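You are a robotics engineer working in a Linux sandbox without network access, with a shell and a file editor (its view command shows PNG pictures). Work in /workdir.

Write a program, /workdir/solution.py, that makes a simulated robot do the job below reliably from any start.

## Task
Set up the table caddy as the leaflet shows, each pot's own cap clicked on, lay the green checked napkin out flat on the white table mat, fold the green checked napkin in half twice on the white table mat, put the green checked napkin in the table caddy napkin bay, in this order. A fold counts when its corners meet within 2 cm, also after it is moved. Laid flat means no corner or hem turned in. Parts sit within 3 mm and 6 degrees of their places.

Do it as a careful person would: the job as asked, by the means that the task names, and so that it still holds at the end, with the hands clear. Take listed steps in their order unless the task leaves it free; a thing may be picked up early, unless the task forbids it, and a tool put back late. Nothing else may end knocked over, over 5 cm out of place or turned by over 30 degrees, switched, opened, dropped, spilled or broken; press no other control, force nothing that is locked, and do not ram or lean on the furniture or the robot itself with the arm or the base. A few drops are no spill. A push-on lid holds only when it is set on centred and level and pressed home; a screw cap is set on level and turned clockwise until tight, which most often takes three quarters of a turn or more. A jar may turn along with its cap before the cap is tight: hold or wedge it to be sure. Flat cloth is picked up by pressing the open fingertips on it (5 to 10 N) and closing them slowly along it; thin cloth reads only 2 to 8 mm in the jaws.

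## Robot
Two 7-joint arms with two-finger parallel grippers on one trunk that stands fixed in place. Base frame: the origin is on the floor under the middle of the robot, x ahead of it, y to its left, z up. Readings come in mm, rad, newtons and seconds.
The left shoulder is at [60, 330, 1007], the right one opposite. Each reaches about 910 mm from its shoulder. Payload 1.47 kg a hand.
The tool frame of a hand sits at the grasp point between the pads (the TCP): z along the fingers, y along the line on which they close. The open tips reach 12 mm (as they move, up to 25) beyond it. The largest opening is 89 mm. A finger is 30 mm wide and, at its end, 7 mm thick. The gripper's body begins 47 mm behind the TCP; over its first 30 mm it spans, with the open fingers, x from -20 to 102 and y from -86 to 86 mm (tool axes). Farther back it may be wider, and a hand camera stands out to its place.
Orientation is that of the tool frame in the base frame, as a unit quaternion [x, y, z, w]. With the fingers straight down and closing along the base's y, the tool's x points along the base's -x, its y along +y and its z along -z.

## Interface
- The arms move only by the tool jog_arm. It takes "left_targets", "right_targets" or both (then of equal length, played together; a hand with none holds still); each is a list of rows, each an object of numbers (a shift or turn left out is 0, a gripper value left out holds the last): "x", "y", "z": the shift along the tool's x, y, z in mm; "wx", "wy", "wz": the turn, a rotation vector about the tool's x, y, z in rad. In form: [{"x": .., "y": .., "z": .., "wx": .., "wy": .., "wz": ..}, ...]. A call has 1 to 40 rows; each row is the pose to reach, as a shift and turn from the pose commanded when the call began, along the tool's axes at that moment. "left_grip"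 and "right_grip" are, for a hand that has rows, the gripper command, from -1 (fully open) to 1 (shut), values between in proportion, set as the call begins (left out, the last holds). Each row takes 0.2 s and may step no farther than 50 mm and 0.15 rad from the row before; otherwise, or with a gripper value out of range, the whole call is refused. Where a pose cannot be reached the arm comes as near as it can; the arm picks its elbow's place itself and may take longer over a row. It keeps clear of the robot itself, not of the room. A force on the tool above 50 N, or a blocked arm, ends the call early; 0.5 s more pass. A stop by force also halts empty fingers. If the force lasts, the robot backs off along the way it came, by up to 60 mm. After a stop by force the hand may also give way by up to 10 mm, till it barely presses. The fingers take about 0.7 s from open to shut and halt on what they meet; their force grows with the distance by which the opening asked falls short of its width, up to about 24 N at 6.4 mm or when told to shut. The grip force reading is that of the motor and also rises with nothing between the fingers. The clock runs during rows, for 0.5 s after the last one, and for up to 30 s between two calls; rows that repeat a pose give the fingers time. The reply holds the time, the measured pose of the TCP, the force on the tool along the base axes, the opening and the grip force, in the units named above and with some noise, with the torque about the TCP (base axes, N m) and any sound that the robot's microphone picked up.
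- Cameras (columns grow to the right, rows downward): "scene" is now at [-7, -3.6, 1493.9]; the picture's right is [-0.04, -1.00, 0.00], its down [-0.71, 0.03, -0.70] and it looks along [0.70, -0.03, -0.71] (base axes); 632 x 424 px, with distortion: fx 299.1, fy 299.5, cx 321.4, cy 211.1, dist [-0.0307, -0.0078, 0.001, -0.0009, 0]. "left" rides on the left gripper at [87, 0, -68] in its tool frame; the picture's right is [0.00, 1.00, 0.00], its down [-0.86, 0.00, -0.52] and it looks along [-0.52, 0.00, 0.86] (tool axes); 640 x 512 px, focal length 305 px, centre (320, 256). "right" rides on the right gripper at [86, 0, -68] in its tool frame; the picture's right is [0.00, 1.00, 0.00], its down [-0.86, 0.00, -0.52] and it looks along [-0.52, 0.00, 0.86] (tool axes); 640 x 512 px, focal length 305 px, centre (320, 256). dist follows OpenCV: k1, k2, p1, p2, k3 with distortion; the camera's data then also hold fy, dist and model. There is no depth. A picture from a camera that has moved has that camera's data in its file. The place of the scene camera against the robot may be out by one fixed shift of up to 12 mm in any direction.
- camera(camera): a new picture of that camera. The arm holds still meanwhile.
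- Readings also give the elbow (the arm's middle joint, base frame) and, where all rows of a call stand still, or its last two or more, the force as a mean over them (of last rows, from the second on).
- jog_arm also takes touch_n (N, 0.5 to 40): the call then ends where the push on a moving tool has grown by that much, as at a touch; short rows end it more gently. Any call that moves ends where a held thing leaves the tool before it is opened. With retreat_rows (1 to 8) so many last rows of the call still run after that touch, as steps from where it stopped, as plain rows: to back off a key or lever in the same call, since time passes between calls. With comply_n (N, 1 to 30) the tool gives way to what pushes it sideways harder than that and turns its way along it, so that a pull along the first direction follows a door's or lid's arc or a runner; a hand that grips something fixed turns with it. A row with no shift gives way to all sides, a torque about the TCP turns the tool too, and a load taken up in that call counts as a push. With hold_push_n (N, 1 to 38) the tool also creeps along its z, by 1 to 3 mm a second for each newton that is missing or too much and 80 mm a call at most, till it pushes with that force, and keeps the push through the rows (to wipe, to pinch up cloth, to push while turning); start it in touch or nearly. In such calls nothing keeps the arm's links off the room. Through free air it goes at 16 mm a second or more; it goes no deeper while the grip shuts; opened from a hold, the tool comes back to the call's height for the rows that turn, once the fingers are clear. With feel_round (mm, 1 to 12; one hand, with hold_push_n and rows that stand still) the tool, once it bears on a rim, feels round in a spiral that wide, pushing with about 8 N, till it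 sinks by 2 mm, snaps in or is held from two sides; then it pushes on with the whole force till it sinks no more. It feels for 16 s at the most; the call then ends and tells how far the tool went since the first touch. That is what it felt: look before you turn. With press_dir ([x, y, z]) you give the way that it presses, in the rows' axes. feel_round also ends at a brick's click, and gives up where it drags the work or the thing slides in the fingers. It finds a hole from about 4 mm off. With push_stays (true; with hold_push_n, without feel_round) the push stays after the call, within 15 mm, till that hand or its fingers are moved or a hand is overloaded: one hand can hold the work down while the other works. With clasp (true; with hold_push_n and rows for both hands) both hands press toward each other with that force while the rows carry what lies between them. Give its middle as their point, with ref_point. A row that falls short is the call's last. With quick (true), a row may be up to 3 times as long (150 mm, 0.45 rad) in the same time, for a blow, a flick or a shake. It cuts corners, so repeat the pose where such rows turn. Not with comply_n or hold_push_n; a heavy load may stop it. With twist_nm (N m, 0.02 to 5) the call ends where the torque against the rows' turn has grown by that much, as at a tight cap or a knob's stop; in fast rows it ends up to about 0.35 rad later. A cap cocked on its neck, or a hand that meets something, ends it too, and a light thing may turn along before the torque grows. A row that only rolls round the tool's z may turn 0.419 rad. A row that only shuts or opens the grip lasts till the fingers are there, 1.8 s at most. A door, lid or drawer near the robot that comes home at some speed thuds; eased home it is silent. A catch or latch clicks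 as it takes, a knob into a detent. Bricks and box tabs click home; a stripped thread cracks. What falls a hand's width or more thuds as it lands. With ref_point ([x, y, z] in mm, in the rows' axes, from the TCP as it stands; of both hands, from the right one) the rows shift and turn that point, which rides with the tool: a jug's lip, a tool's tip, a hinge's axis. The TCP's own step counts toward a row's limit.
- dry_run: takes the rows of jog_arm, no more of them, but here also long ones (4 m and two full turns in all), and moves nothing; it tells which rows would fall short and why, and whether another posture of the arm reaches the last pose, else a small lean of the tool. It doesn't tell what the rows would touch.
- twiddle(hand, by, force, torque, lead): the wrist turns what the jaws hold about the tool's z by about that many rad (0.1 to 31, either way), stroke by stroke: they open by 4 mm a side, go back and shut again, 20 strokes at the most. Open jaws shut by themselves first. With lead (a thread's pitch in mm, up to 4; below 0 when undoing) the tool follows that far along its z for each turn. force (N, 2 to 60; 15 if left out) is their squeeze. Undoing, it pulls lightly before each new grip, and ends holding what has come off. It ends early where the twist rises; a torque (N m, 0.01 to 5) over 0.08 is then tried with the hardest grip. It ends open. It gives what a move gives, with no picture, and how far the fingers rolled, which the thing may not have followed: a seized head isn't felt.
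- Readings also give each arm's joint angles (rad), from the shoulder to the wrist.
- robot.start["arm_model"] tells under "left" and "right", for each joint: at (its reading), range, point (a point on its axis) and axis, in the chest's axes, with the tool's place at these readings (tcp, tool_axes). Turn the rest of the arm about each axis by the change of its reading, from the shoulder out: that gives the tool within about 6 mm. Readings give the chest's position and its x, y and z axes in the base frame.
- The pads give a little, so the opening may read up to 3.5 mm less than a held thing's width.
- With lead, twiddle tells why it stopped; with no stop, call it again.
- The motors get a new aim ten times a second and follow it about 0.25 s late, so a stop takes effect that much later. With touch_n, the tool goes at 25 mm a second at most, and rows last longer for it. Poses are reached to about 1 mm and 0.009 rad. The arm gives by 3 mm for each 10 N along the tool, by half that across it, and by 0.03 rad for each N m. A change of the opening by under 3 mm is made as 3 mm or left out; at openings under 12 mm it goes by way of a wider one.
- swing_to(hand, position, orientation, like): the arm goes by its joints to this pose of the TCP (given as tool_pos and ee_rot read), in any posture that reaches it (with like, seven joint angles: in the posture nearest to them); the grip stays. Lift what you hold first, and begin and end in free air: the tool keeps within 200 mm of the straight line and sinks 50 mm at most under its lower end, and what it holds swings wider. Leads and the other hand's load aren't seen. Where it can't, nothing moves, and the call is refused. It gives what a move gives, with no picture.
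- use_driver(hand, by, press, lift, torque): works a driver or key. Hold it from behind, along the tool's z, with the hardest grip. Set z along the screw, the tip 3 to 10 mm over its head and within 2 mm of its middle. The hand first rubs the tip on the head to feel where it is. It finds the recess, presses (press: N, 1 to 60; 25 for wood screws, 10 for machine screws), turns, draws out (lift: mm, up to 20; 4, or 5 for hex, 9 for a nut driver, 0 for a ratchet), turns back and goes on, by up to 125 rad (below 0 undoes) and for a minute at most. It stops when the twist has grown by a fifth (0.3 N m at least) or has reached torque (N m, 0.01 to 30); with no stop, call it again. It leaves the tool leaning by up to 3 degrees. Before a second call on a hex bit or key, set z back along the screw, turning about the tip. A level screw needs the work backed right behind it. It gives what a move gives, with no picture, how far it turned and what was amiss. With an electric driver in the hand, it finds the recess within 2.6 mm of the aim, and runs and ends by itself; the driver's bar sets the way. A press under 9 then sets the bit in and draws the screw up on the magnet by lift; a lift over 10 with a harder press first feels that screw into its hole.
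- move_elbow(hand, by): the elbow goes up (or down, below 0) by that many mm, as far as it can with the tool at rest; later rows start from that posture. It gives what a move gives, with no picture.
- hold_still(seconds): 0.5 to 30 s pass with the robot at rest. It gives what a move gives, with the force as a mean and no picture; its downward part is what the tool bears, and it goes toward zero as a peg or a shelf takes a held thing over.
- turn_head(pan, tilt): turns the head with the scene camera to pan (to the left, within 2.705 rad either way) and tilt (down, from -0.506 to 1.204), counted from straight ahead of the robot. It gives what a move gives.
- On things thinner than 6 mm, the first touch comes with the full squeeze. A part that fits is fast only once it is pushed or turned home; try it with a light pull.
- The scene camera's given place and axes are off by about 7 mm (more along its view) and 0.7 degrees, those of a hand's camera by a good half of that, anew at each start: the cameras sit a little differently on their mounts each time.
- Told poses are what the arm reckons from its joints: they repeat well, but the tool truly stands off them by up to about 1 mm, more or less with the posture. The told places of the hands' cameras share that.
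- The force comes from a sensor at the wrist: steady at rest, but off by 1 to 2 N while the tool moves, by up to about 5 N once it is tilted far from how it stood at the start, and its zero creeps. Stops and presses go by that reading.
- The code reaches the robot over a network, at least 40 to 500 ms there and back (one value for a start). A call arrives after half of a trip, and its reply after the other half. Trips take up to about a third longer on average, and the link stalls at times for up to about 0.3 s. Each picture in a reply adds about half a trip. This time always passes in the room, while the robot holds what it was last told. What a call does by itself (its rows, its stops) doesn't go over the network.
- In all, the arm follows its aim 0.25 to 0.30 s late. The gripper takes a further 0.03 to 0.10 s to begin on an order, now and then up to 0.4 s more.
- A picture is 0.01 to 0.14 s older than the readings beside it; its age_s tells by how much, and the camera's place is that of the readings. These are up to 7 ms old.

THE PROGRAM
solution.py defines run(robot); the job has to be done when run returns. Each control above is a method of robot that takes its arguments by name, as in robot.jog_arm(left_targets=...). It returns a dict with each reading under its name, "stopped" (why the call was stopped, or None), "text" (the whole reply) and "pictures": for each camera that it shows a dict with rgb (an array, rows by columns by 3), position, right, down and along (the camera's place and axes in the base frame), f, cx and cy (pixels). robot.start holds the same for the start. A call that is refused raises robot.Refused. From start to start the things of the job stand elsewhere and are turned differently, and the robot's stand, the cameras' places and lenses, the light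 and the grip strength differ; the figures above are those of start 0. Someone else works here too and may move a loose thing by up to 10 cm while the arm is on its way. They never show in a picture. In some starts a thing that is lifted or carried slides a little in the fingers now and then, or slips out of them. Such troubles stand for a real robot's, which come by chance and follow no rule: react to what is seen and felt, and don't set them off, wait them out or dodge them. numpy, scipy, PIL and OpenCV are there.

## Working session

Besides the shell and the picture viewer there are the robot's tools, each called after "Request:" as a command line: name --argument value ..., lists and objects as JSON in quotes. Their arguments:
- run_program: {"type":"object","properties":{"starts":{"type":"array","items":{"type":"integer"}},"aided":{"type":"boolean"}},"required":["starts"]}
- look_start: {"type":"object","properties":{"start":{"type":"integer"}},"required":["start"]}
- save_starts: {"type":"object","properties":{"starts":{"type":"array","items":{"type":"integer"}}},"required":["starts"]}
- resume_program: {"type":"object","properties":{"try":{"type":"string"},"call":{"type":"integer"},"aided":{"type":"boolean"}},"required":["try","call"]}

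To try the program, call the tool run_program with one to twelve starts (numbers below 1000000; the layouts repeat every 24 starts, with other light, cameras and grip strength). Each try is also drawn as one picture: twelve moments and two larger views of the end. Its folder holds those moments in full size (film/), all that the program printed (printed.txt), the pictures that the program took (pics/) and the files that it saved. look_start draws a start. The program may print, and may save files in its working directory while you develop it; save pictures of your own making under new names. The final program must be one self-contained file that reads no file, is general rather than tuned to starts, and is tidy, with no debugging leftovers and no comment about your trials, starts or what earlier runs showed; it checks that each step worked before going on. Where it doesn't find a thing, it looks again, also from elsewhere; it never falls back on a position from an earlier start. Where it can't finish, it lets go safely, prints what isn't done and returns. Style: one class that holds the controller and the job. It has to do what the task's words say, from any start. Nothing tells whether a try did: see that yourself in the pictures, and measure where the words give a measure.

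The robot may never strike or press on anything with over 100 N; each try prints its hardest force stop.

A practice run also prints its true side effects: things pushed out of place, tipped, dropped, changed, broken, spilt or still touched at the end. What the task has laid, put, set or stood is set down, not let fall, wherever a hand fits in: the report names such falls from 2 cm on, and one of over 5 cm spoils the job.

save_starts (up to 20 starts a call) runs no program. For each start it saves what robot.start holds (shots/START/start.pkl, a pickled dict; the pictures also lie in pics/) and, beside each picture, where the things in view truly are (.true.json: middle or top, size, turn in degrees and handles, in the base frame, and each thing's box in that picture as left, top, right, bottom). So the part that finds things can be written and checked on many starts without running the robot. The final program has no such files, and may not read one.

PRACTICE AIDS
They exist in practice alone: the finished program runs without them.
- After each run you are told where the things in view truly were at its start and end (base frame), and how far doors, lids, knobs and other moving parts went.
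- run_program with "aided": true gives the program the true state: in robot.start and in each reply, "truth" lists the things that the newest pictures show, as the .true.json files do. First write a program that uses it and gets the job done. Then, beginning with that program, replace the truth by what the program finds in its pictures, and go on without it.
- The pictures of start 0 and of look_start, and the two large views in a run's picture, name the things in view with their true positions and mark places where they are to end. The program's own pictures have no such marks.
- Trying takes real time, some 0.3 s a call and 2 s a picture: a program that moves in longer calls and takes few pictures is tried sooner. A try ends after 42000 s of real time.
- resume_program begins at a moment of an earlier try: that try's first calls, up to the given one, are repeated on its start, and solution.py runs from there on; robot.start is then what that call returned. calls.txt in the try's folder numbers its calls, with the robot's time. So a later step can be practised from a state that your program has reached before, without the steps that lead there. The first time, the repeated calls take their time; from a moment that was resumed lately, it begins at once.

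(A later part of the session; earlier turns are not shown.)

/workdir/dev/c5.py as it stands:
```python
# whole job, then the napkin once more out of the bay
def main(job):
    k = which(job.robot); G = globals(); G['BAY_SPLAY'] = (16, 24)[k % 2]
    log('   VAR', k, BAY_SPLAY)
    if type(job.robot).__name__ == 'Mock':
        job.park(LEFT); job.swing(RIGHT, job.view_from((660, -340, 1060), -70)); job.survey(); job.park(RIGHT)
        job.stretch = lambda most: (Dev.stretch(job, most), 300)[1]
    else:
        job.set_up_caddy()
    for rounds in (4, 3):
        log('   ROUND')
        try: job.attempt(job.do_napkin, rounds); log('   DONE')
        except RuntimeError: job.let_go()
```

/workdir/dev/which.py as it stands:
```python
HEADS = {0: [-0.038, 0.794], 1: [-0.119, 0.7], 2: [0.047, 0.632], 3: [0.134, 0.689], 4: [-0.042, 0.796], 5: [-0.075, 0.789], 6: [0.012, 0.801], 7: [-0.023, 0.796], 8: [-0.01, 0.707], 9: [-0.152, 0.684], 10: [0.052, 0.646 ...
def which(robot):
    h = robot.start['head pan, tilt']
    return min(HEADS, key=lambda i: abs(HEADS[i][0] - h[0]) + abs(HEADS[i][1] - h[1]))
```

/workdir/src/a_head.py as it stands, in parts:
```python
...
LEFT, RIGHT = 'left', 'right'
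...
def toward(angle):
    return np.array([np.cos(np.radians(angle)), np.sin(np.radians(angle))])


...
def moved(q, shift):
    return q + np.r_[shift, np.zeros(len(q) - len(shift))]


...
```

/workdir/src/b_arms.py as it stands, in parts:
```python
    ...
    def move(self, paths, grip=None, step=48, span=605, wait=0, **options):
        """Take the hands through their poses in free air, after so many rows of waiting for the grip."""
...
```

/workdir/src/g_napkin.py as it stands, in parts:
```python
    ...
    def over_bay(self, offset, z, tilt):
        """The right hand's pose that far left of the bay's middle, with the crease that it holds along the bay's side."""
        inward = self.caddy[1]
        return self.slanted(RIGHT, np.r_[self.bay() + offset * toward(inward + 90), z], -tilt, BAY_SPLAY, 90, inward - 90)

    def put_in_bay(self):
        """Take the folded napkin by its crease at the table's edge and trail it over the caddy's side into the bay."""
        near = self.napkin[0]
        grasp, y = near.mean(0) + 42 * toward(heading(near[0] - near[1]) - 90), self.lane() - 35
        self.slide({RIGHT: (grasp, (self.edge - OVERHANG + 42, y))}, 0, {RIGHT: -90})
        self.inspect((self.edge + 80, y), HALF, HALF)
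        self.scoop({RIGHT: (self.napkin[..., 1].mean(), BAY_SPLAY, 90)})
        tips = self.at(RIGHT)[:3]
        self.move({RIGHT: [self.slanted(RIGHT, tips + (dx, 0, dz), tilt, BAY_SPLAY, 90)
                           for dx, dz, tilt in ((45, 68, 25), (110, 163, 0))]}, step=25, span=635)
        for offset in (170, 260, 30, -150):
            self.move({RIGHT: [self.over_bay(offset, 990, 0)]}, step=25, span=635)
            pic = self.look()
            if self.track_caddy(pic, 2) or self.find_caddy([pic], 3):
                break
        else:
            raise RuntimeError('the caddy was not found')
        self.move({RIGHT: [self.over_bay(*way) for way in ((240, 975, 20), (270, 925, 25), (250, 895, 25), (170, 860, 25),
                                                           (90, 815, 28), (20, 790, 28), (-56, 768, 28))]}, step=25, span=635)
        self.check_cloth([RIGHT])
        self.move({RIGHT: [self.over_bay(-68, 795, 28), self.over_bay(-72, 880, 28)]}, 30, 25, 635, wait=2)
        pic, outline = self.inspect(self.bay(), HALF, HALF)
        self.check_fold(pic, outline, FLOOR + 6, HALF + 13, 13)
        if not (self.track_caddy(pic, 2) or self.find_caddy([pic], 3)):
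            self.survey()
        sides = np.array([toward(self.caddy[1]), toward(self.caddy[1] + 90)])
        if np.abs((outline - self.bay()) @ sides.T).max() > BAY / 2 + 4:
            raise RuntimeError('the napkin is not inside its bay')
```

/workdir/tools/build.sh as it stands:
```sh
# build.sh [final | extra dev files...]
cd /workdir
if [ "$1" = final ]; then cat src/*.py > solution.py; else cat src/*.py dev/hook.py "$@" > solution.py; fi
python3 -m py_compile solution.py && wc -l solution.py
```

Request:
run_program --starts '[16,19,7]' --aided true

```text
start 16: the program ran to its end; ended at 72 s after 34 calls; force stops 0; side effects: none; picture: runs/027_start16/film.png
truly, at the start (base frame, mm): wooden table caddy middle [732.0, -216.0, 756.0], turned -102.0 degrees; salt cellar middle [637.0, -404.0, 778.0], turned 163.0 degrees; pepper pot middle [704.0, -425.0, 778.0], turned 163.0 degrees; toothpick pot middle [771.0, -446.0, 778.0], turned 163.0 degrees; white pot cap middle [683.0, -492.0, 755.0], turned 163.0 degrees; red pot cap middle [750.0, -513.0, 755.0], turned 163.0 degrees; green pot cap middle [616.0, -471.0, 755.0], turned 163.0 degrees; green checked napkin middle [688.0, 350.0, 759.0], its own corners [[692.0, 364.0, 741.0], [604.0, 409.0, 741.0], [657.0, 300.0, 741.0], [834.0, 322.0, 741.0]], 25% lying open; white table mat top [735.0, 79.0, 740.0], turned -90.0 degrees; table caddy napkin bay top [764.0, -223.0, 746.0], turned -102.0 degrees
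truly, at the end (base frame, mm): wooden table caddy middle [732.0, -216.0, 756.0], turned -102.0 degrees; salt cellar middle [637.0, -404.0, 778.0], turned 163.0 degrees; pepper pot middle [704.0, -425.0, 778.0], turned 163.0 degrees; toothpick pot middle [771.0, -446.0, 778.0], turned 163.0 degrees; white pot cap middle [683.0, -492.0, 755.0], turned 163.0 degrees; red pot cap middle [750.0, -513.0, 755.0], turned 163.0 degrees; green pot cap middle [616.0, -471.0, 755.0], turned 163.0 degrees; green checked napkin middle [688.0, 350.0, 759.0], its own corners [[692.0, 364.0, 741.0], [604.0, 409.0, 741.0], [657.0, 300.0, 741.0], [834.0, 322.0, 741.0]], 25% lying open; white table mat top [735.0, 79.0, 740.0], turned -90.0 degrees; table caddy napkin bay top [764.0, -223.0, 746.0], turned -102.0 degrees; little grey board middle [694.0, -459.0, 744.0], turned -107.0 degrees

start 19: the program ran to its end; ended at 76 s after 34 calls; force stops 0; side effects: none; picture: runs/027_start19/film.png
truly, at the start (base frame, mm): wooden table caddy middle [696.0, -233.0, 756.0], turned -105.0 degrees; salt cellar middle [605.0, -418.0, 778.0], turned 180.0 degrees; pepper pot middle [675.0, -418.0, 778.0], turned 180.0 degrees; toothpick pot middle [745.0, -418.0, 778.0], turned 180.0 degrees; white pot cap middle [675.0, -488.0, 755.0], turned -180.0 degrees; red pot cap middle [745.0, -488.0, 755.0], turned -180.0 degrees; green pot cap middle [605.0, -488.0, 755.0], turned -180.0 degrees; green checked napkin middle [688.0, 351.0, 759.0], its own corners [[692.0, 364.0, 741.0], [603.0, 409.0, 741.0], [656.0, 300.0, 741.0], [834.0, 322.0, 741.0]], 25% lying open; white table mat top [735.0, 79.0, 740.0], turned -90.0 degrees; table caddy napkin bay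 top [727.0, -242.0, 746.0], turned -105.0 degrees; little grey board middle [675.0, -453.0, 744.0], turned -90.0 degrees
truly, at the end (base frame, mm): wooden table caddy middle [696.0, -233.0, 756.0], turned -105.0 degrees; salt cellar middle [605.0, -418.0, 778.0], turned 180.0 degrees; pepper pot middle [675.0, -418.0, 778.0], turned 180.0 degrees; toothpick pot middle [745.0, -418.0, 778.0], turned 180.0 degrees; white pot cap middle [675.0, -488.0, 755.0], turned -180.0 degrees; red pot cap middle [745.0, -488.0, 755.0], turned -180.0 degrees; green pot cap middle [605.0, -488.0, 755.0], turned -180.0 degrees; green checked napkin middle [688.0, 351.0, 759.0], its own corners [[692.0, 364.0, 741.0], [603.0, 409.0, 741.0], [656.0, 300.0, 741.0], [834.0, 322.0, 741.0]], 25% lying open; white table mat top [735.0, 79.0, 740.0], turned -90.0 degrees; table caddy napkin bay top [727.0, -242.0, 746.0], turned -105.0 degrees; little grey board middle [675.0, -453.0, 744.0], turned -90.0 degrees

start 7: the program ran to its end; ended at 62 s after 28 calls; force stops 0; side effects: none; picture: runs/027_start7/film.png
truly, at the start (base frame, mm): wooden table caddy middle [702.0, -218.0, 756.0], turned -71.0 degrees; salt cellar middle [603.0, -422.0, 778.0], turned -176.0 degrees; pepper pot middle [673.0, -418.0, 778.0], turned -176.0 degrees; toothpick pot middle [743.0, -413.0, 778.0], turned -176.0 degrees; white pot cap middle [678.0, -487.0, 755.0], turned -176.0 degrees; red pot cap middle [748.0, -483.0, 755.0], turned -176.0 degrees; green pot cap middle [608.0, -492.0, 755.0], turned -176.0 degrees; green checked napkin middle [688.0, 350.0, 759.0], its own corners [[692.0, 364.0, 741.0], [604.0, 409.0, 741.0], [657.0, 300.0, 741.0], [834.0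, 322.0, 741.0]], 25% lying open; white table mat top [735.0, 79.0, 740.0], turned -90.0 degrees; table caddy napkin bay top [733.0, -208.0, 746.0], turned -71.0 degrees
truly, at the end (base frame, mm): wooden table caddy middle [702.0, -218.0, 756.0], turned -71.0 degrees; salt cellar middle [603.0, -422.0, 778.0], turned -176.0 degrees; pepper pot middle [673.0, -418.0, 778.0], turned -176.0 degrees; toothpick pot middle [743.0, -413.0, 778.0], turned -176.0 degrees; white pot cap middle [678.0, -487.0, 755.0], turned -176.0 degrees; red pot cap middle [748.0, -483.0, 755.0], turned -176.0 degrees; green pot cap middle [608.0, -492.0, 755.0], turned -176.0 degrees; green checked napkin middle [688.0, 350.0, 759.0], its own corners [[692.0, 364.0, 741.0], [604.0, 409.0, 741.0], [657.0, 300.0, 741.0], [834.0, 322.0, 741.0]], 25% lying open; white table mat top [735.0, 79.0, 740.0], turned -90.0 degrees; table caddy napkin bay top [733.0, -208.0, 746.0], turned -71.0 degrees; little grey board middle [675.0, -452.0, 744.0], turned -86.0 degrees
```

```bash
cd /workdir && for s in 16 19 7; do echo == $s; sed -n '/scoop/,$p' runs/027_start$s/log.txt | grep -v napkin | cut -c1-170; done
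```

```text
== 16
#14 t=29 swing<scoop r[486,61,859,97,48,18] w=88.8 Fz=-0.2 e=-150
#15 t=30 move<scoop r[487,58,790,97,49,18] w=52.1 Fz=0.2 e=-110
#16 t=33 move<scoop r[518,60,764,98,49,18] w=52.1 Fz=0.2 e=-97
#17 t=35 shift<scoop r[518,60,764,98,48,18] w=0.0 Fz=0.2 e=-97
#18 t=37 move<put_in_bay r[627,60,928,90,0,16] w=0.0 Fz=-0.3 e=-216
#19 t=40 move<put_in_bay r[801,-57,989,-12,27,1] w=0.0 Fz=-0.1 e=-202
   look p06_put_in_bay after #20
#21 t=42 move<put_in_bay r[818,28,990,-12,38,7] w=0.0 Fz=0.0 e=-173
   look p07_put_in_bay after #22
#23 t=45 move<put_in_bay r[772,-194,990,-12,16,-3] w=0.0 Fz=0.0 e=-241
   look p08_put_in_bay after #24
#25 t=48 move<put_in_bay r[734,-370,990,-12,16,-3] w=0.0 Fz=0.0 e=-289
   look p09_put_in_bay after #26
#27 t=56 move<put_in_bay r[753,-282,767,-16,22,23] w=0.0 Fz=0.1 e=-316
#28 t=59 move<put_in_bay r[750,-295,880,-16,22,23] w=30.0 Fz=0.5 e=-321
#29 t=61 move<look_down r[682,-258,1007,45,15,21] w=88.5 Fz=0.0 e=-325
   look p10_look_down after #30
   END end
#31 t=67 move<heap_on_mat r[674,168,786,60,20,16] w=88.5 Fz=0.1 e=-159
#32 t=69 shift<grip r[674,168,785,60,20,16] w=57.7 Fz=0.0 e=-159
#33 t=70 shift<rise r[674,168,881,60,20,16] w=57.7 Fz=0.1 e=-167
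#34 t=72 swing<park r[600,-331,960,0,-3,0] w=57.7 Fz=-0.2 e=-330
== 19
#14 t=32 swing<scoop r[487,50,862,101,47,27] w=88.8 Fz=0.3 e=-183
#15 t=33 move<scoop r[486,51,791,101,47,27] w=52.0 Fz=-0.1 e=-128
#16 t=36 move<scoop r[517,49,765,101,47,27] w=52.0 Fz=0.1 e=-117
#17 t=37 shift<scoop r[517,49,765,101,47,27] w=0.0 Fz=-0.1 e=-117
#18 t=40 move<put_in_bay r[627,49,928,90,0,24] w=0.0 Fz=-0.2 e=-314
#19 t=43 move<put_in_bay r[774,-81,989,-16,23,-6] w=0.0 Fz=0.0 e=-240
   look p06_put_in_bay after #20
#21 t=45 move<put_in_bay r[798,8,991,-15,34,-1] w=0.0 Fz=0.4 e=-209
   look p07_put_in_bay after #22
#23 t=50 move<put_in_bay r[737,-214,989,-15,23,-6] w=0.0 Fz=-0.1 e=-309
   look p08_put_in_bay after #24
#25 t=52 move<put_in_bay r[688,-389,991,-16,16,-6] w=0.0 Fz=-0.1 e=-349
   look p09_put_in_bay after #26
#27 t=61 move<put_in_bay r[713,-297,768,-22,31,19] w=0.0 Fz=-0.1 e=-449
#28 t=63 move<put_in_bay r[709,-313,879,-21,31,19] w=30.0 Fz=-0.5 e=-453
#29 t=66 move<look_down r[681,-269,1008,45,15,21] w=88.4 Fz=-0.3 e=-465
   look p10_look_down after #30
   END end
#31 t=70 move<heap_on_mat r[677,171,788,60,21,17] w=88.4 Fz=0.7 e=-221
#32 t=72 shift<grip r[676,171,785,60,21,17] w=57.6 Fz=-0.4 e=-221
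#33 t=74 shift<rise r[677,169,880,60,21,17] w=57.6 Fz=-0.2 e=-227
#34 t=76 swing<park r[600,-331,959,0,-3,0] w=57.6 Fz=-0.9 e=-331
== 7
#14 t=30 swing<scoop r[486,72,861,101,46,27] w=88.8 Fz=0.1 e=-169
#15 t=31 move<scoop r[487,72,792,101,47,27] w=51.9 Fz=-0.2 e=-120
#16 t=34 move<scoop r[517,72,765,101,47,27] w=51.9 Fz=0.1 e=-107
#17 t=35 shift<scoop r[517,72,765,101,47,27] w=0.0 Fz=0.1 e=-107
#18 t=38 move<put_in_bay r[628,72,928,90,0,24] w=0.0 Fz=-0.5 e=-290
#19 t=40 move<put_in_bay r[680,-46,990,19,23,8] w=0.0 Fz=0.4 e=-287
   look p06_put_in_bay after #20
#21 t=46 move<put_in_bay r[751,-260,769,13,15,33] w=0.0 Fz=-0.5 e=-432
#22 t=48 move<put_in_bay r[756,-276,879,13,15,33] w=30.0 Fz=-0.7 e=-426
#23 t=50 move<look_down r[682,-240,1008,45,15,21] w=88.8 Fz=0.4 e=-381
   look p07_look_down after #24
   END end
#25 t=56 move<heap_on_mat r[675,171,786,60,20,17] w=88.5 Fz=0.0 e=-202
#26 t=58 shift<grip r[675,170,785,60,20,17] w=57.6 Fz=-0.1 e=-202
#27 t=60 shift<rise r[675,171,879,60,20,17] w=57.6 Fz=-0.2 e=-210
#28 t=62 swing<park r[600,-329,960,0,-4,0] w=57.6 Fz=-0.4 e=-331
```

```bash
cd /workdir && python3 - <<'E'
s=open('src/g_napkin.py').read()
a="""        for offset in (170, 260, 30, -150):
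            self.move({RIGHT: [self.over_bay(offset, 990, 0)]}, step=25, span=635)
"""
b="""        for offset, back in ((160, 115), (160, 200), (250, 115), (40, 30), (-150, 115)):
            self.move({RIGHT: [moved(self.over_bay(offset, 1000, 0), -back * toward(self.caddy[1]))]}, step=25, span=635)
"""
assert a in s; open('src/g_napkin.py','w').write(s.replace(a,b))
E
bash tools/build.sh dev/which.py dev/c5.py && R=runs/026_start6 && python3 tools/mock.py 6 $(ls $R/p*.pkl | grep -v _S) $R/p0[5-9]* $R/p1[012568]* $R/p20*
```

```text
1312 solution.py
ok 193 calls 374.4 s /tmp/tmp3z_hri75 warn []
```

Request:
run_program --starts '[12,13,14,15,16,17,18,19,20,21,22,23]' --aided true

```text
start 12: the program ran to its end; ended at 802 s after 367 calls; force stops 0; side effects: none; picture: runs/028_start12/film.png
truly, at the start (base frame, mm): wooden table caddy middle [705.0, -260.0, 756.0], turned -93.0 degrees; salt cellar middle [605.0, -418.0, 778.0], turned 180.0 degrees; pepper pot middle [675.0, -418.0, 778.0], turned 180.0 degrees; white pot cap middle [675.0, -488.0, 755.0], turned 180.0 degrees; red pot cap middle [745.0, -488.0, 755.0], turned 180.0 degrees; green pot cap middle [605.0, -488.0, 755.0], turned 180.0 degrees; green checked napkin middle [688.0, 350.0, 759.0], its own corners [[692.0, 364.0, 741.0], [604.0, 409.0, 741.0], [657.0, 300.0, 741.0], [834.0, 322.0, 741.0]], 25% lying open; white table mat top [735.0, 79.0, 740.0], turned -90.0 degrees; table caddy napkin bay top [738.0, -261.0, 746.0], turned -93.0 degrees; little grey board middle [675.0, -453.0, 744.0], turned -90.0 degrees
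truly, at the end (base frame, mm): wooden table caddy middle [706.0, -260.0, 756.0], turned -92.0 degrees; salt cellar middle [608.0, -191.0, 776.0], turned -98.0 degrees; pepper pot middle [606.0, -257.0, 776.0], turned -93.0 degrees; toothpick pot middle [603.0, -322.0, 776.0], turned -93.0 degrees; white pot cap middle [608.0, -191.0, 804.0], turned -94.0 degrees; red pot cap middle [606.0, -257.0, 804.0], turned -93.0 degrees; green pot cap middle [603.0, -322.0, 804.0], turned -94.0 degrees; green checked napkin middle [735.0, -258.0, 749.0], its own corners [[657.0, -183.0, 747.0], [662.0, -176.0, 747.0], [658.0, -173.0, 750.0], [660.0, -176.0, 751.0]], 27% lying open; white table mat top [735.0, 79.0, 740.0], turned -90.0 degrees; table caddy napkin bay top [738.0, -262.0, 746.0], turned -92.0 degrees; little grey board middle [677.0, -456.0, 744.0], turned -91.0 degrees
Trouble: the part is not in the fingers

start 13: the program ran to its end; ended at 1132 s after 453 calls; force stops 0; side effects: none; picture: runs/028_start13/film.png
truly, at the start (base frame, mm): wooden table caddy middle [696.0, -250.0, 756.0], turned -89.0 degrees; salt cellar middle [596.0, -407.0, 778.0], turned 175.0 degrees; pepper pot middle [666.0, -413.0, 778.0], turned 175.0 degrees; toothpick pot middle [735.0, -420.0, 778.0], turned 175.0 degrees; white pot cap middle [659.0, -483.0, 755.0], turned 175.0 degrees; red pot cap middle [729.0, -490.0, 755.0], turned 175.0 degrees; green pot cap middle [589.0, -477.0, 755.0], turned 175.0 degrees; green checked napkin middle [688.0, 350.0, 759.0], its own corners [[692.0, 364.0, 741.0], [604.0, 409.0, 741.0], [657.0, 300.0, 741.0], [834.0, 322.0, 741.0]], 25% lying open; white table mat top [735.0, 79.0, 740.0], turned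 -90.0 degrees; table caddy napkin bay top [729.0, -249.0, 746.0], turned -89.0 degrees
truly, at the end (base frame, mm): wooden table caddy middle [696.0, -249.0, 756.0], turned -89.0 degrees; salt cellar middle [595.0, -186.0, 776.0], turned -89.0 degrees; pepper pot middle [596.0, -252.0, 776.0], turned -84.0 degrees; toothpick pot middle [598.0, -318.0, 776.0], turned -84.0 degrees; white pot cap middle [595.0, -186.0, 804.0], turned -89.0 degrees; red pot cap middle [596.0, -252.0, 804.0], turned -88.0 degrees; green pot cap middle [598.0, -318.0, 804.0], turned -89.0 degrees; green checked napkin middle [720.0, 90.0, 742.0], its own corners [[897.0, 235.0, 743.0], [576.0, 245.0, 755.0], [551.0, -66.0, 741.0], [871.0, -61.0, 750.0]], 97% lying open; white table mat top [735.0, 79.0, 740.0], turned -90.0 degrees; table caddy napkin bay top [729.0, -249.0, 746.0], turned -89.0 degrees
Trouble: a move was stopped: stopped in row 4 (right hand): the held thing left the tool; the commanded pose is now the measured one
Trouble: a move was stopped: stopped in row 5 (right hand): the held thing left the tool; the commanded pose is now the measured one
Trouble: the napkin is not in the fingers
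Trouble: the napkin is out of reach
Trouble: the napkin does not lie as it should
Trouble: the napkin does not lie as it should
Trouble: the napkin does not lie as it should

start 14: the program ran to its end; ended at 1308 s after 630 calls; force stops 0; side effects: none; picture: runs/028_start14/film.png
truly, at the start (base frame, mm): wooden table caddy middle [698.0, -219.0, 756.0], turned -84.0 degrees; salt cellar middle [610.0, -417.0, 778.0], turned -180.0 degrees; pepper pot middle [680.0, -417.0, 778.0], turned -180.0 degrees; toothpick pot middle [750.0, -416.0, 778.0], turned -180.0 degrees; white pot cap middle [681.0, -487.0, 755.0], turned -180.0 degrees; red pot cap middle [751.0, -486.0, 755.0], turned -180.0 degrees; green pot cap middle [611.0, -487.0, 755.0], turned -180.0 degrees; green checked napkin middle [688.0, 350.0, 759.0], its own corners [[692.0, 364.0, 741.0], [604.0, 409.0, 741.0], [657.0, 300.0, 741.0], [834.0, 322.0, 741.0]], 25% lying open; white table mat top [735.0, 79.0, 740.0], turned -90.0 degrees; table caddy napkin bay top [731.0, -216.0, 746.0], turned -84.0 degrees
truly, at the end (base frame, mm): wooden table caddy middle [699.0, -219.0, 756.0], turned -84.0 degrees; salt cellar middle [593.0, -163.0, 776.0], turned -86.0 degrees; pepper pot middle [600.0, -229.0, 776.0], turned -91.0 degrees; toothpick pot middle [606.0, -295.0, 776.0], turned -85.0 degrees; white pot cap middle [593.0, -163.0, 804.0], turned -85.0 degrees; red pot cap middle [600.0, -229.0, 804.0], turned -85.0 degrees; green pot cap middle [606.0, -295.0, 804.0], turned -86.0 degrees; green checked napkin middle [581.0, 95.0, 727.0], its own corners [[478.0, 261.0, 658.0], [496.0, -20.0, 651.0], [717.0, -86.0, 748.0], [678.0, 223.0, 746.0]],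 63% lying open; white table mat top [735.0, 79.0, 740.0], turned -90.0 degrees; table caddy napkin bay top [732.0, -216.0, 746.0], turned -84.0 degrees
Trouble: the folded napkin's corners do not meet
Trouble: the folded napkin's corners do not meet
Trouble: the napkin is not in the fingers
Trouble: the napkin is not held by two neighbouring corners
Trouble: the napkin is not held by two neighbouring corners
Trouble: the napkin is not in the fingers
Trouble: the napkin is not held by two neighbouring corners
Trouble: the napkin is not in the fingers
Trouble: the napkin does not lie as it should
Trouble: the napkin is out of reach
Trouble: the napkin does not lie as it should

start 15: the program ran to its end; ended at 1229 s after 589 calls; force stops 0; side effects: none; picture: runs/028_start15/film.png
truly, at the start (base frame, mm): wooden table caddy middle [704.0, -222.0, 756.0], turned -96.0 degrees; salt cellar middle [587.0, -405.0, 778.0], turned 167.0 degrees; pepper pot middle [655.0, -421.0, 778.0], turned 167.0 degrees; toothpick pot middle [723.0, -437.0, 778.0], turned 167.0 degrees; white pot cap middle [639.0, -489.0, 755.0], turned 167.0 degrees; red pot cap middle [707.0, -505.0, 755.0], turned 167.0 degrees; green pot cap middle [571.0, -473.0, 755.0], turned 167.0 degrees; green checked napkin middle [688.0, 350.0, 759.0], its own corners [[692.0, 364.0, 741.0], [604.0, 409.0, 741.0], [657.0, 300.0, 741.0], [834.0, 322.0, 741.0]], 25% lying open; white table mat top [735.0, 79.0, 740.0], turned -90.0 degrees; table caddy napkin bay top [737.0, -226.0, 746.0], turned -96.0 degrees
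truly, at the end (base frame, mm): wooden table caddy middle [704.0, -223.0, 756.0], turned -96.0 degrees; salt cellar middle [611.0, -148.0, 776.0], turned -94.0 degrees; pepper pot middle [605.0, -212.0, 776.0], turned -95.0 degrees; toothpick pot middle [598.0, -278.0, 776.0], turned -96.0 degrees; white pot cap middle [611.0, -148.0, 804.0], turned -94.0 degrees; red pot cap middle [605.0, -212.0, 804.0], turned -96.0 degrees; green pot cap middle [598.0, -278.0, 804.0], turned -96.0 degrees; green checked napkin middle [610.0, 102.0, 741.0], its own corners [[779.0, -51.0, 744.0], [724.0, 185.0, 778.0], [505.0, 261.0, 703.0], [501.0, -32.0, 692.0]], 67% lying open; white table mat top [735.0, 79.0, 740.0], turned -90.0 degrees; table caddy napkin bay top [737.0, -227.0, 746.0], turned -96.0 degrees
Trouble: the folded napkin's corners do not meet
Trouble: the napkin is not in the fingers
Trouble: a move was stopped: stopped in row 20 (right hand): the arm was blocked (forearm on something outside); the commanded pose is now the measured one
Trouble: the napkin does not lie as it should
Trouble: the napkin is not held by two neighbouring corners
Trouble: the napkin is out of reach
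Trouble: a move was stopped: stopped in row 20 (right hand): the arm was blocked (forearm on something outside); the commanded pose is now the measured one
Trouble: the napkin does not lie as it should
Trouble: the napkin does not lie as it should
Trouble: the napkin is out of reach
Trouble: the napkin is out of reach
Trouble: the napkin is not held by two neighbouring corners
Trouble: the napkin is out of reach
Trouble: the napkin would not open
Trouble: the napkin does not lie as it should

start 16: the program ran to its end; ended at 958 s after 466 calls; force stops 0; side effects: none; picture: runs/028_start16/film.png
truly, at the start (base frame, mm): wooden table caddy middle [732.0, -216.0, 756.0], turned -102.0 degrees; salt cellar middle [637.0, -404.0, 778.0], turned 163.0 degrees; pepper pot middle [704.0, -425.0, 778.0], turned 163.0 degrees; toothpick pot middle [771.0, -446.0, 778.0], turned 163.0 degrees; white pot cap middle [683.0, -492.0, 755.0], turned 163.0 degrees; red pot cap middle [750.0, -513.0, 755.0], turned 163.0 degrees; green pot cap middle [616.0, -471.0, 755.0], turned 163.0 degrees; green checked napkin middle [688.0, 350.0, 759.0], its own corners [[692.0, 364.0, 741.0], [604.0, 409.0, 741.0], [657.0, 300.0, 741.0], [834.0, 322.0, 741.0]], 25% lying open; white table mat top [735.0, 79.0, 740.0], turned -90.0 degrees; table caddy napkin bay top [764.0, -223.0, 746.0], turned -102.0 degrees
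truly, at the end (base frame, mm): wooden table caddy middle [732.0, -216.0, 756.0], turned -102.0 degrees; salt cellar middle [648.0, -132.0, 776.0], turned -103.0 degrees; pepper pot middle [635.0, -196.0, 776.0], turned -101.0 degrees; toothpick pot middle [621.0, -260.0, 776.0], turned -102.0 degrees; white pot cap middle [648.0, -132.0, 804.0], turned -103.0 degrees; red pot cap middle [635.0, -196.0, 804.0], turned -102.0 degrees; green pot cap middle [621.0, -260.0, 804.0], turned -104.0 degrees; green checked napkin middle [607.0, 129.0, 733.0], its own corners [[504.0, -39.0, 680.0], [764.0, -23.0, 750.0], [755.0, 299.0, 741.0], [508.0, 271.0, 682.0]], 80% lying open; white table mat top [735.0, 79.0, 740.0], turned -90.0 degrees; table caddy napkin bay top [764.0, -223.0, 746.0], turned -102.0 degrees
Trouble: the part is not in the fingers
Trouble: a move was stopped: stopped in row 11 (left hand): the held thing left the tool; the commanded pose is now the measured one
Trouble: the napkin is not held by two neighbouring corners
Trouble: the napkin is out of reach
Trouble: the napkin is not held by two neighbouring corners
Trouble: the napkin does not lie as it should
Trouble: the napkin does not lie as it should
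Trouble: the napkin does not lie as it should
Trouble: the napkin does not lie as it should
Trouble: the napkin does not lie as it should
Trouble: the napkin does not lie as it should

start 17: the program ran to its end; ended at 1065 s after 480 calls; force stops 0; side effects: none; picture: runs/028_start17/film.png
truly, at the start (base frame, mm): wooden table caddy middle [688.0, -218.0, 756.0], turned -104.0 degrees; salt cellar middle [608.0, -417.0, 778.0], turned 177.0 degrees; pepper pot middle [677.0, -420.0, 778.0], turned 177.0 degrees; toothpick pot middle [747.0, -423.0, 778.0], turned 177.0 degrees; white pot cap middle [674.0, -490.0, 755.0], turned 177.0 degrees; red pot cap middle [744.0, -493.0, 755.0], turned 177.0 degrees; green pot cap middle [604.0, -487.0, 755.0], turned 177.0 degrees; green checked napkin middle [688.0, 350.0, 759.0], its own corners [[692.0, 364.0, 741.0], [604.0, 409.0, 741.0], [657.0, 300.0, 741.0], [834.0, 322.0, 741.0]], 25% lying open; white table mat top [735.0, 79.0, 740.0], turned -90.0 degrees; table caddy napkin bay top [720.0, -226.0, 746.0], turned -104.0 degrees
truly, at the end (base frame, mm): wooden table caddy middle [689.0, -221.0, 756.0], turned -106.0 degrees; salt cellar middle [611.0, -131.0, 776.0], turned -107.0 degrees; pepper pot middle [593.0, -193.0, 776.0], turned -104.0 degrees; toothpick pot middle [575.0, -257.0, 776.0], turned -110.0 degrees; white pot cap middle [611.0, -131.0, 804.0], turned -106.0 degrees; red pot cap middle [593.0, -193.0, 804.0], turned -106.0 degrees; green pot cap middle [575.0, -257.0, 804.0], turned -119.0 degrees; green checked napkin middle [722.0, 110.0, 741.0], its own corners [[559.0, 280.0, 741.0], [555.0, -53.0, 746.0], [886.0, -59.0, 741.0], [858.0,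 239.0, 741.0]], 99% lying open; white table mat top [735.0, 79.0, 740.0], turned -90.0 degrees; table caddy napkin bay top [720.0, -230.0, 746.0], turned -106.0 degrees
Trouble: a move was stopped: stopped in row 20 (right hand): the arm was blocked (hand on something outside); the commanded pose is now the measured one
Trouble: the napkin does not lie as it should
Trouble: the folded napkin's corners do not meet
Trouble: the napkin does not lie as it should
Trouble: the napkin is out of reach
Trouble: the napkin does not lie as it should
Trouble: the napkin does not lie as it should
Trouble: the napkin does not lie as it should

start 18: the program ran to its end; ended at 1209 s after 564 calls; force stops 0; side effects: none; picture: runs/028_start18/film.png
truly, at the start (base frame, mm): wooden table caddy middle [731.0, -244.0, 756.0], turned -91.0 degrees; salt cellar middle [619.0, -434.0, 778.0], turned -171.0 degrees; pepper pot middle [688.0, -423.0, 778.0], turned -171.0 degrees; toothpick pot middle [757.0, -413.0, 778.0], turned -171.0 degrees; white pot cap middle [699.0, -493.0, 755.0], turned -171.0 degrees; red pot cap middle [768.0, -482.0, 755.0], turned -171.0 degrees; green pot cap middle [629.0, -503.0, 755.0], turned -171.0 degrees; green checked napkin middle [688.0, 350.0, 759.0], its own corners [[692.0, 364.0, 741.0], [604.0, 409.0, 741.0], [657.0, 300.0, 741.0], [834.0, 322.0, 741.0]], 25% lying open; white table mat top [735.0, 79.0, 740.0], turned -90.0 degrees; table caddy napkin bay top [764.0, -244.0, 746.0], turned -91.0 degrees
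truly, at the end (base frame, mm): wooden table caddy middle [731.0, -244.0, 756.0], turned -91.0 degrees; salt cellar middle [633.0, -177.0, 776.0], turned -91.0 degrees; pepper pot middle [632.0, -242.0, 776.0], turned -96.0 degrees; toothpick pot middle [631.0, -309.0, 776.0], turned -91.0 degrees; white pot cap middle [633.0, -177.0, 804.0], turned -91.0 degrees; red pot cap middle [632.0, -242.0, 804.0], turned -90.0 degrees; green pot cap middle [631.0, -309.0, 804.0], turned -91.0 degrees; green checked napkin middle [717.0, 84.0, 742.0], its own corners [[550.0, -76.0, 742.0], [552.0, 253.0, 741.0], [883.0, 242.0, 753.0], [857.0, -58.0, 741.0]], 97% lying open; white table mat top [735.0, 79.0, 740.0], turned -90.0 degrees; table caddy napkin bay top [764.0, -244.0, 746.0], turned -91.0 degrees; table caddy leaflet middle [1027.0, -60.0, 873.0], turned -79.0 degrees
Trouble: the napkin does not lie as it should
Trouble: the folded napkin's corners do not meet
Trouble: the folded napkin's corners do not meet
Trouble: the napkin is out of reach
Trouble: the napkin would not open
Trouble: the napkin would not open
Trouble: the napkin does not lie as it should
Trouble: the napkin does not lie as it should

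start 19: the program ran to its end; ended at 831 s after 397 calls; force stops 0; side effects: none; picture: runs/028_start19/film.png
truly, at the start (base frame, mm): wooden table caddy middle [696.0, -233.0, 756.0], turned -105.0 degrees; salt cellar middle [605.0, -418.0, 778.0], turned 180.0 degrees; pepper pot middle [675.0, -418.0, 778.0], turned 180.0 degrees; toothpick pot middle [745.0, -418.0, 778.0], turned 180.0 degrees; white pot cap middle [675.0, -488.0, 755.0], turned -180.0 degrees; red pot cap middle [745.0, -488.0, 755.0], turned -180.0 degrees; green pot cap middle [605.0, -488.0, 755.0], turned -180.0 degrees; green checked napkin middle [688.0, 351.0, 759.0], its own corners [[692.0, 364.0, 741.0], [603.0, 409.0, 741.0], [656.0, 300.0, 741.0], [834.0, 322.0, 741.0]], 25% lying open; white table mat top [735.0, 79.0, 740.0], turned -90.0 degrees; table caddy napkin bay top [727.0, -242.0, 746.0], turned -105.0 degrees; little grey board middle [675.0, -453.0, 744.0], turned -90.0 degrees
truly, at the end (base frame, mm): wooden table caddy middle [698.0, -237.0, 756.0], turned -107.0 degrees; salt cellar middle [622.0, -144.0, 776.0], turned -106.0 degrees; pepper pot middle [603.0, -207.0, 776.0], turned -108.0 degrees; toothpick pot middle [583.0, -269.0, 776.0], turned -104.0 degrees; white pot cap middle [622.0, -144.0, 804.0], turned -107.0 degrees; red pot cap middle [603.0, -207.0, 804.0], turned -107.0 degrees; green pot cap middle [583.0, -269.0, 804.0], turned -105.0 degrees; green checked napkin middle [613.0, 114.0, 734.0], its own corners [[772.0, -51.0, 741.0], [741.0, 243.0, 741.0], [496.0, 282.0, 677.0], [499.0, -44.0, 679.0]], 83% lying open; white table mat top [735.0, 79.0, 740.0], turned -90.0 degrees; table caddy napkin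 bay top [729.0, -247.0, 746.0], turned -107.0 degrees
Trouble: a move was stopped: stopped in row 20 (right hand): the arm was blocked (forearm on something outside); the commanded pose is now the measured one
Trouble: a move was stopped: stopped in row 20 (right hand): the arm was blocked (forearm on something outside); the commanded pose is now the measured one
Trouble: the napkin does not lie as it should
Trouble: the napkin does not lie as it should
Trouble: the napkin does not lie as it should

start 20: the program ran to its end; ended at 1352 s after 547 calls; force stops 0; side effects: none; picture: runs/028_start20/film.png
truly, at the start (base frame, mm): wooden table caddy middle [739.0, -227.0, 756.0], turned -99.0 degrees; salt cellar middle [605.0, -418.0, 778.0], turned 180.0 degrees; pepper pot middle [675.0, -418.0, 778.0], turned 180.0 degrees; toothpick pot middle [745.0, -418.0, 778.0], turned 180.0 degrees; white pot cap middle [675.0, -488.0, 755.0], turned 180.0 degrees; red pot cap middle [745.0, -488.0, 755.0], turned 180.0 degrees; green pot cap middle [605.0, -488.0, 755.0], turned 180.0 degrees; green checked napkin middle [688.0, 350.0, 759.0], its own corners [[692.0, 364.0, 741.0], [604.0, 409.0, 741.0], [657.0, 300.0, 741.0], [834.0, 322.0, 741.0]], 25% lying open; white table mat top [735.0, 79.0, 740.0], turned -90.0 degrees; table caddy napkin bay top [771.0, -232.0, 746.0], turned -99.0 degrees
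truly, at the end (base frame, mm): wooden table caddy middle [739.0, -227.0, 756.0], turned -99.0 degrees; salt cellar middle [651.0, -146.0, 776.0], turned -100.0 degrees; pepper pot middle [641.0, -211.0, 776.0], turned -98.0 degrees; toothpick pot middle [630.0, -276.0, 776.0], turned -100.0 degrees; white pot cap middle [651.0, -146.0, 804.0], turned -99.0 degrees; red pot cap middle [641.0, -211.0, 804.0], turned -100.0 degrees; green pot cap middle [630.0, -276.0, 804.0], turned -99.0 degrees; green checked napkin middle [712.0, 90.0, 741.0], its own corners [[886.0, 243.0, 745.0], [873.0, -81.0, 750.0], [544.0, -64.0, 745.0], [558.0, 263.0, 741.0]], 97% lying open; white table mat top [735.0, 79.0, 740.0], turned -90.0 degrees; table caddy napkin bay top [772.0, -232.0, 746.0], turned -99.0 degrees
Trouble: the napkin does not lie as it should
Trouble: a move was stopped: stopped in row 9 (left hand): the held thing left the tool; the commanded pose is now the measured one
Trouble: the napkin does not lie as it should
Trouble: the napkin does not lie as it should
Trouble: the napkin does not lie as it should
Trouble: the napkin is out of reach
Trouble: the napkin does not lie as it should
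Trouble: the napkin does not lie as it should

start 21: the program ran to its end; ended at 1356 s after 610 calls; force stops 0; side effects: none; picture: runs/028_start21/film.png
truly, at the start (base frame, mm): wooden table caddy middle [723.0, -235.0, 756.0], turned -95.0 degrees; salt cellar middle [605.0, -418.0, 778.0], turned 180.0 degrees; pepper pot middle [675.0, -418.0, 778.0], turned 180.0 degrees; toothpick pot middle [745.0, -418.0, 778.0], turned 180.0 degrees; white pot cap middle [675.0, -488.0, 755.0], turned 180.0 degrees; red pot cap middle [745.0, -488.0, 755.0], turned 180.0 degrees; green pot cap middle [605.0, -488.0, 755.0], turned 180.0 degrees; green checked napkin middle [688.0, 350.0, 759.0], its own corners [[692.0, 364.0, 741.0], [604.0, 409.0, 741.0], [657.0, 300.0, 741.0], [834.0, 322.0, 741.0]], 25% lying open; white table mat top [735.0, 79.0, 740.0], turned -90.0 degrees; table caddy napkin bay top [756.0, -237.0, 746.0], turned -95.0 degrees
truly, at the end (base frame, mm): wooden table caddy middle [723.0, -235.0, 756.0], turned -95.0 degrees; salt cellar middle [629.0, -161.0, 776.0], turned -94.0 degrees; pepper pot middle [623.0, -226.0, 776.0], turned -96.0 degrees; toothpick pot middle [618.0, -292.0, 776.0], turned -96.0 degrees; white pot cap middle [629.0, -161.0, 804.0], turned -94.0 degrees; red pot cap middle [623.0, -226.0, 804.0], turned -96.0 degrees; green pot cap middle [618.0, -292.0, 804.0], turned -97.0 degrees; green checked napkin middle [721.0, 93.0, 742.0], its own corners [[560.0, 267.0, 749.0], [867.0, 223.0, 741.0], [881.0, -78.0, 741.0], [552.0, -60.0, 741.0]], 95% lying open; white table mat top [735.0, 79.0, 740.0], turned -90.0 degrees; table caddy napkin bay top [756.0, -237.0, 746.0], turned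 -95.0 degrees; table caddy leaflet middle [1032.0, -123.0, 873.0], turned -104.0 degrees
Trouble: the folded napkin's corners do not meet
Trouble: the napkin does not lie as it should
Trouble: the napkin does not lie as it should
Trouble: the napkin does not lie as it should
Trouble: the folded napkin's corners do not meet
Trouble: no second corner is bare
Trouble: the napkin does not lie as it should
Trouble: the napkin does not lie as it should

start 22: the program ran to its end; ended at 1117 s after 494 calls; force stops 0; side effects: none; picture: runs/028_start22/film.png
truly, at the start (base frame, mm): wooden table caddy middle [706.0, -224.0, 756.0], turned -92.0 degrees; salt cellar middle [605.0, -418.0, 778.0], turned 180.0 degrees; pepper pot middle [675.0, -418.0, 778.0], turned 180.0 degrees; toothpick pot middle [745.0, -418.0, 778.0], turned 180.0 degrees; white pot cap middle [675.0, -488.0, 755.0], turned 180.0 degrees; red pot cap middle [745.0, -488.0, 755.0], turned 180.0 degrees; green pot cap middle [605.0, -488.0, 755.0], turned 180.0 degrees; green checked napkin middle [688.0, 350.0, 759.0], its own corners [[692.0, 364.0, 741.0], [604.0, 409.0, 741.0], [657.0, 300.0, 741.0], [834.0, 322.0, 741.0]], 25% lying open; white table mat top [735.0, 79.0, 740.0], turned -90.0 degrees; table caddy napkin bay top [739.0, -225.0, 746.0], turned -92.0 degrees
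truly, at the end (base frame, mm): wooden table caddy middle [706.0, -224.0, 756.0], turned -92.0 degrees; salt cellar middle [608.0, -155.0, 776.0], turned -91.0 degrees; pepper pot middle [606.0, -220.0, 776.0], turned -93.0 degrees; toothpick pot middle [604.0, -287.0, 776.0], turned -93.0 degrees; white pot cap middle [608.0, -155.0, 804.0], turned -89.0 degrees; red pot cap middle [606.0, -220.0, 804.0], turned -94.0 degrees; green pot cap middle [604.0, -287.0, 804.0], turned -94.0 degrees; green checked napkin middle [603.0, 126.0, 736.0], its own corners [[789.0, -2.0, 742.0], [498.0, -44.0, 706.0], [492.0, 258.0, 662.0], [720.0, 267.0, 755.0]], 72% lying open; white table mat top [735.0, 79.0, 740.0], turned -90.0 degrees; table caddy napkin bay top [739.0, -225.0, 746.0], turned -92.0 degrees
Trouble: the napkin does not lie as it should
Trouble: the napkin is not held by two neighbouring corners
Trouble: the napkin is not held by two neighbouring corners
Trouble: the napkin would not open
Trouble: the napkin does not lie as it should

start 23: the program ran to its end; ended at 821 s after 363 calls; force stops 0; side effects: green napkin on the floor; picture: runs/028_start23/film.png
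truly, at the start (base frame, mm): wooden table caddy middle [719.0, -264.0, 756.0], turned -89.0 degrees; salt cellar middle [605.0, -418.0, 778.0], turned 180.0 degrees; pepper pot middle [675.0, -418.0, 778.0], turned 180.0 degrees; toothpick pot middle [745.0, -418.0, 778.0], turned 180.0 degrees; white pot cap middle [675.0, -488.0, 755.0], turned 180.0 degrees; red pot cap middle [745.0, -488.0, 755.0], turned 180.0 degrees; green pot cap middle [605.0, -488.0, 755.0], turned 180.0 degrees; green checked napkin middle [688.0, 350.0, 759.0], its own corners [[692.0, 364.0, 741.0], [604.0, 409.0, 741.0], [657.0, 300.0, 741.0], [834.0, 322.0, 741.0]], 25% lying open; white table mat top [735.0, 79.0, 740.0], turned -90.0 degrees; table caddy napkin bay top [752.0, -263.0, 746.0], turned -89.0 degrees
truly, at the end (base frame, mm): wooden table caddy middle [719.0, -264.0, 756.0], turned -89.0 degrees; salt cellar middle [618.0, -201.0, 776.0], turned -89.0 degrees; pepper pot middle [620.0, -266.0, 776.0], turned -88.0 degrees; toothpick pot middle [621.0, -333.0, 776.0], turned -89.0 degrees; white pot cap middle [618.0, -201.0, 804.0], turned -89.0 degrees; red pot cap middle [620.0, -266.0, 804.0], turned -87.0 degrees; green pot cap middle [621.0, -333.0, 804.0], turned -92.0 degrees; green checked napkin middle [468.0, 56.0, 16.0], its own corners [[434.0, 61.0, 36.0], [463.0, -68.0, 2.0], [441.0, 181.0, 4.0], [426.0, 31.0, 11.0]], 21% lying open; white table mat top [735.0, 79.0, 740.0], turned -90.0 degrees; table caddy napkin bay top [752.0, -263.0, 746.0], turned -89.0 degrees; little grey board middle [676.0, -452.0, 744.0], turned -90.0 degrees; table caddy leaflet middle [1045.0, -128.0, 873.0], turned -78.0 degrees
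Trouble: the napkin is not in the fingers
Trouble: the napkin does not lie as it should
Trouble: the napkin was not found
Trouble: the napkin was not found
Trouble: the napkin was not found
Trouble: the napkin was not found
Trouble: the napkin was not found
```

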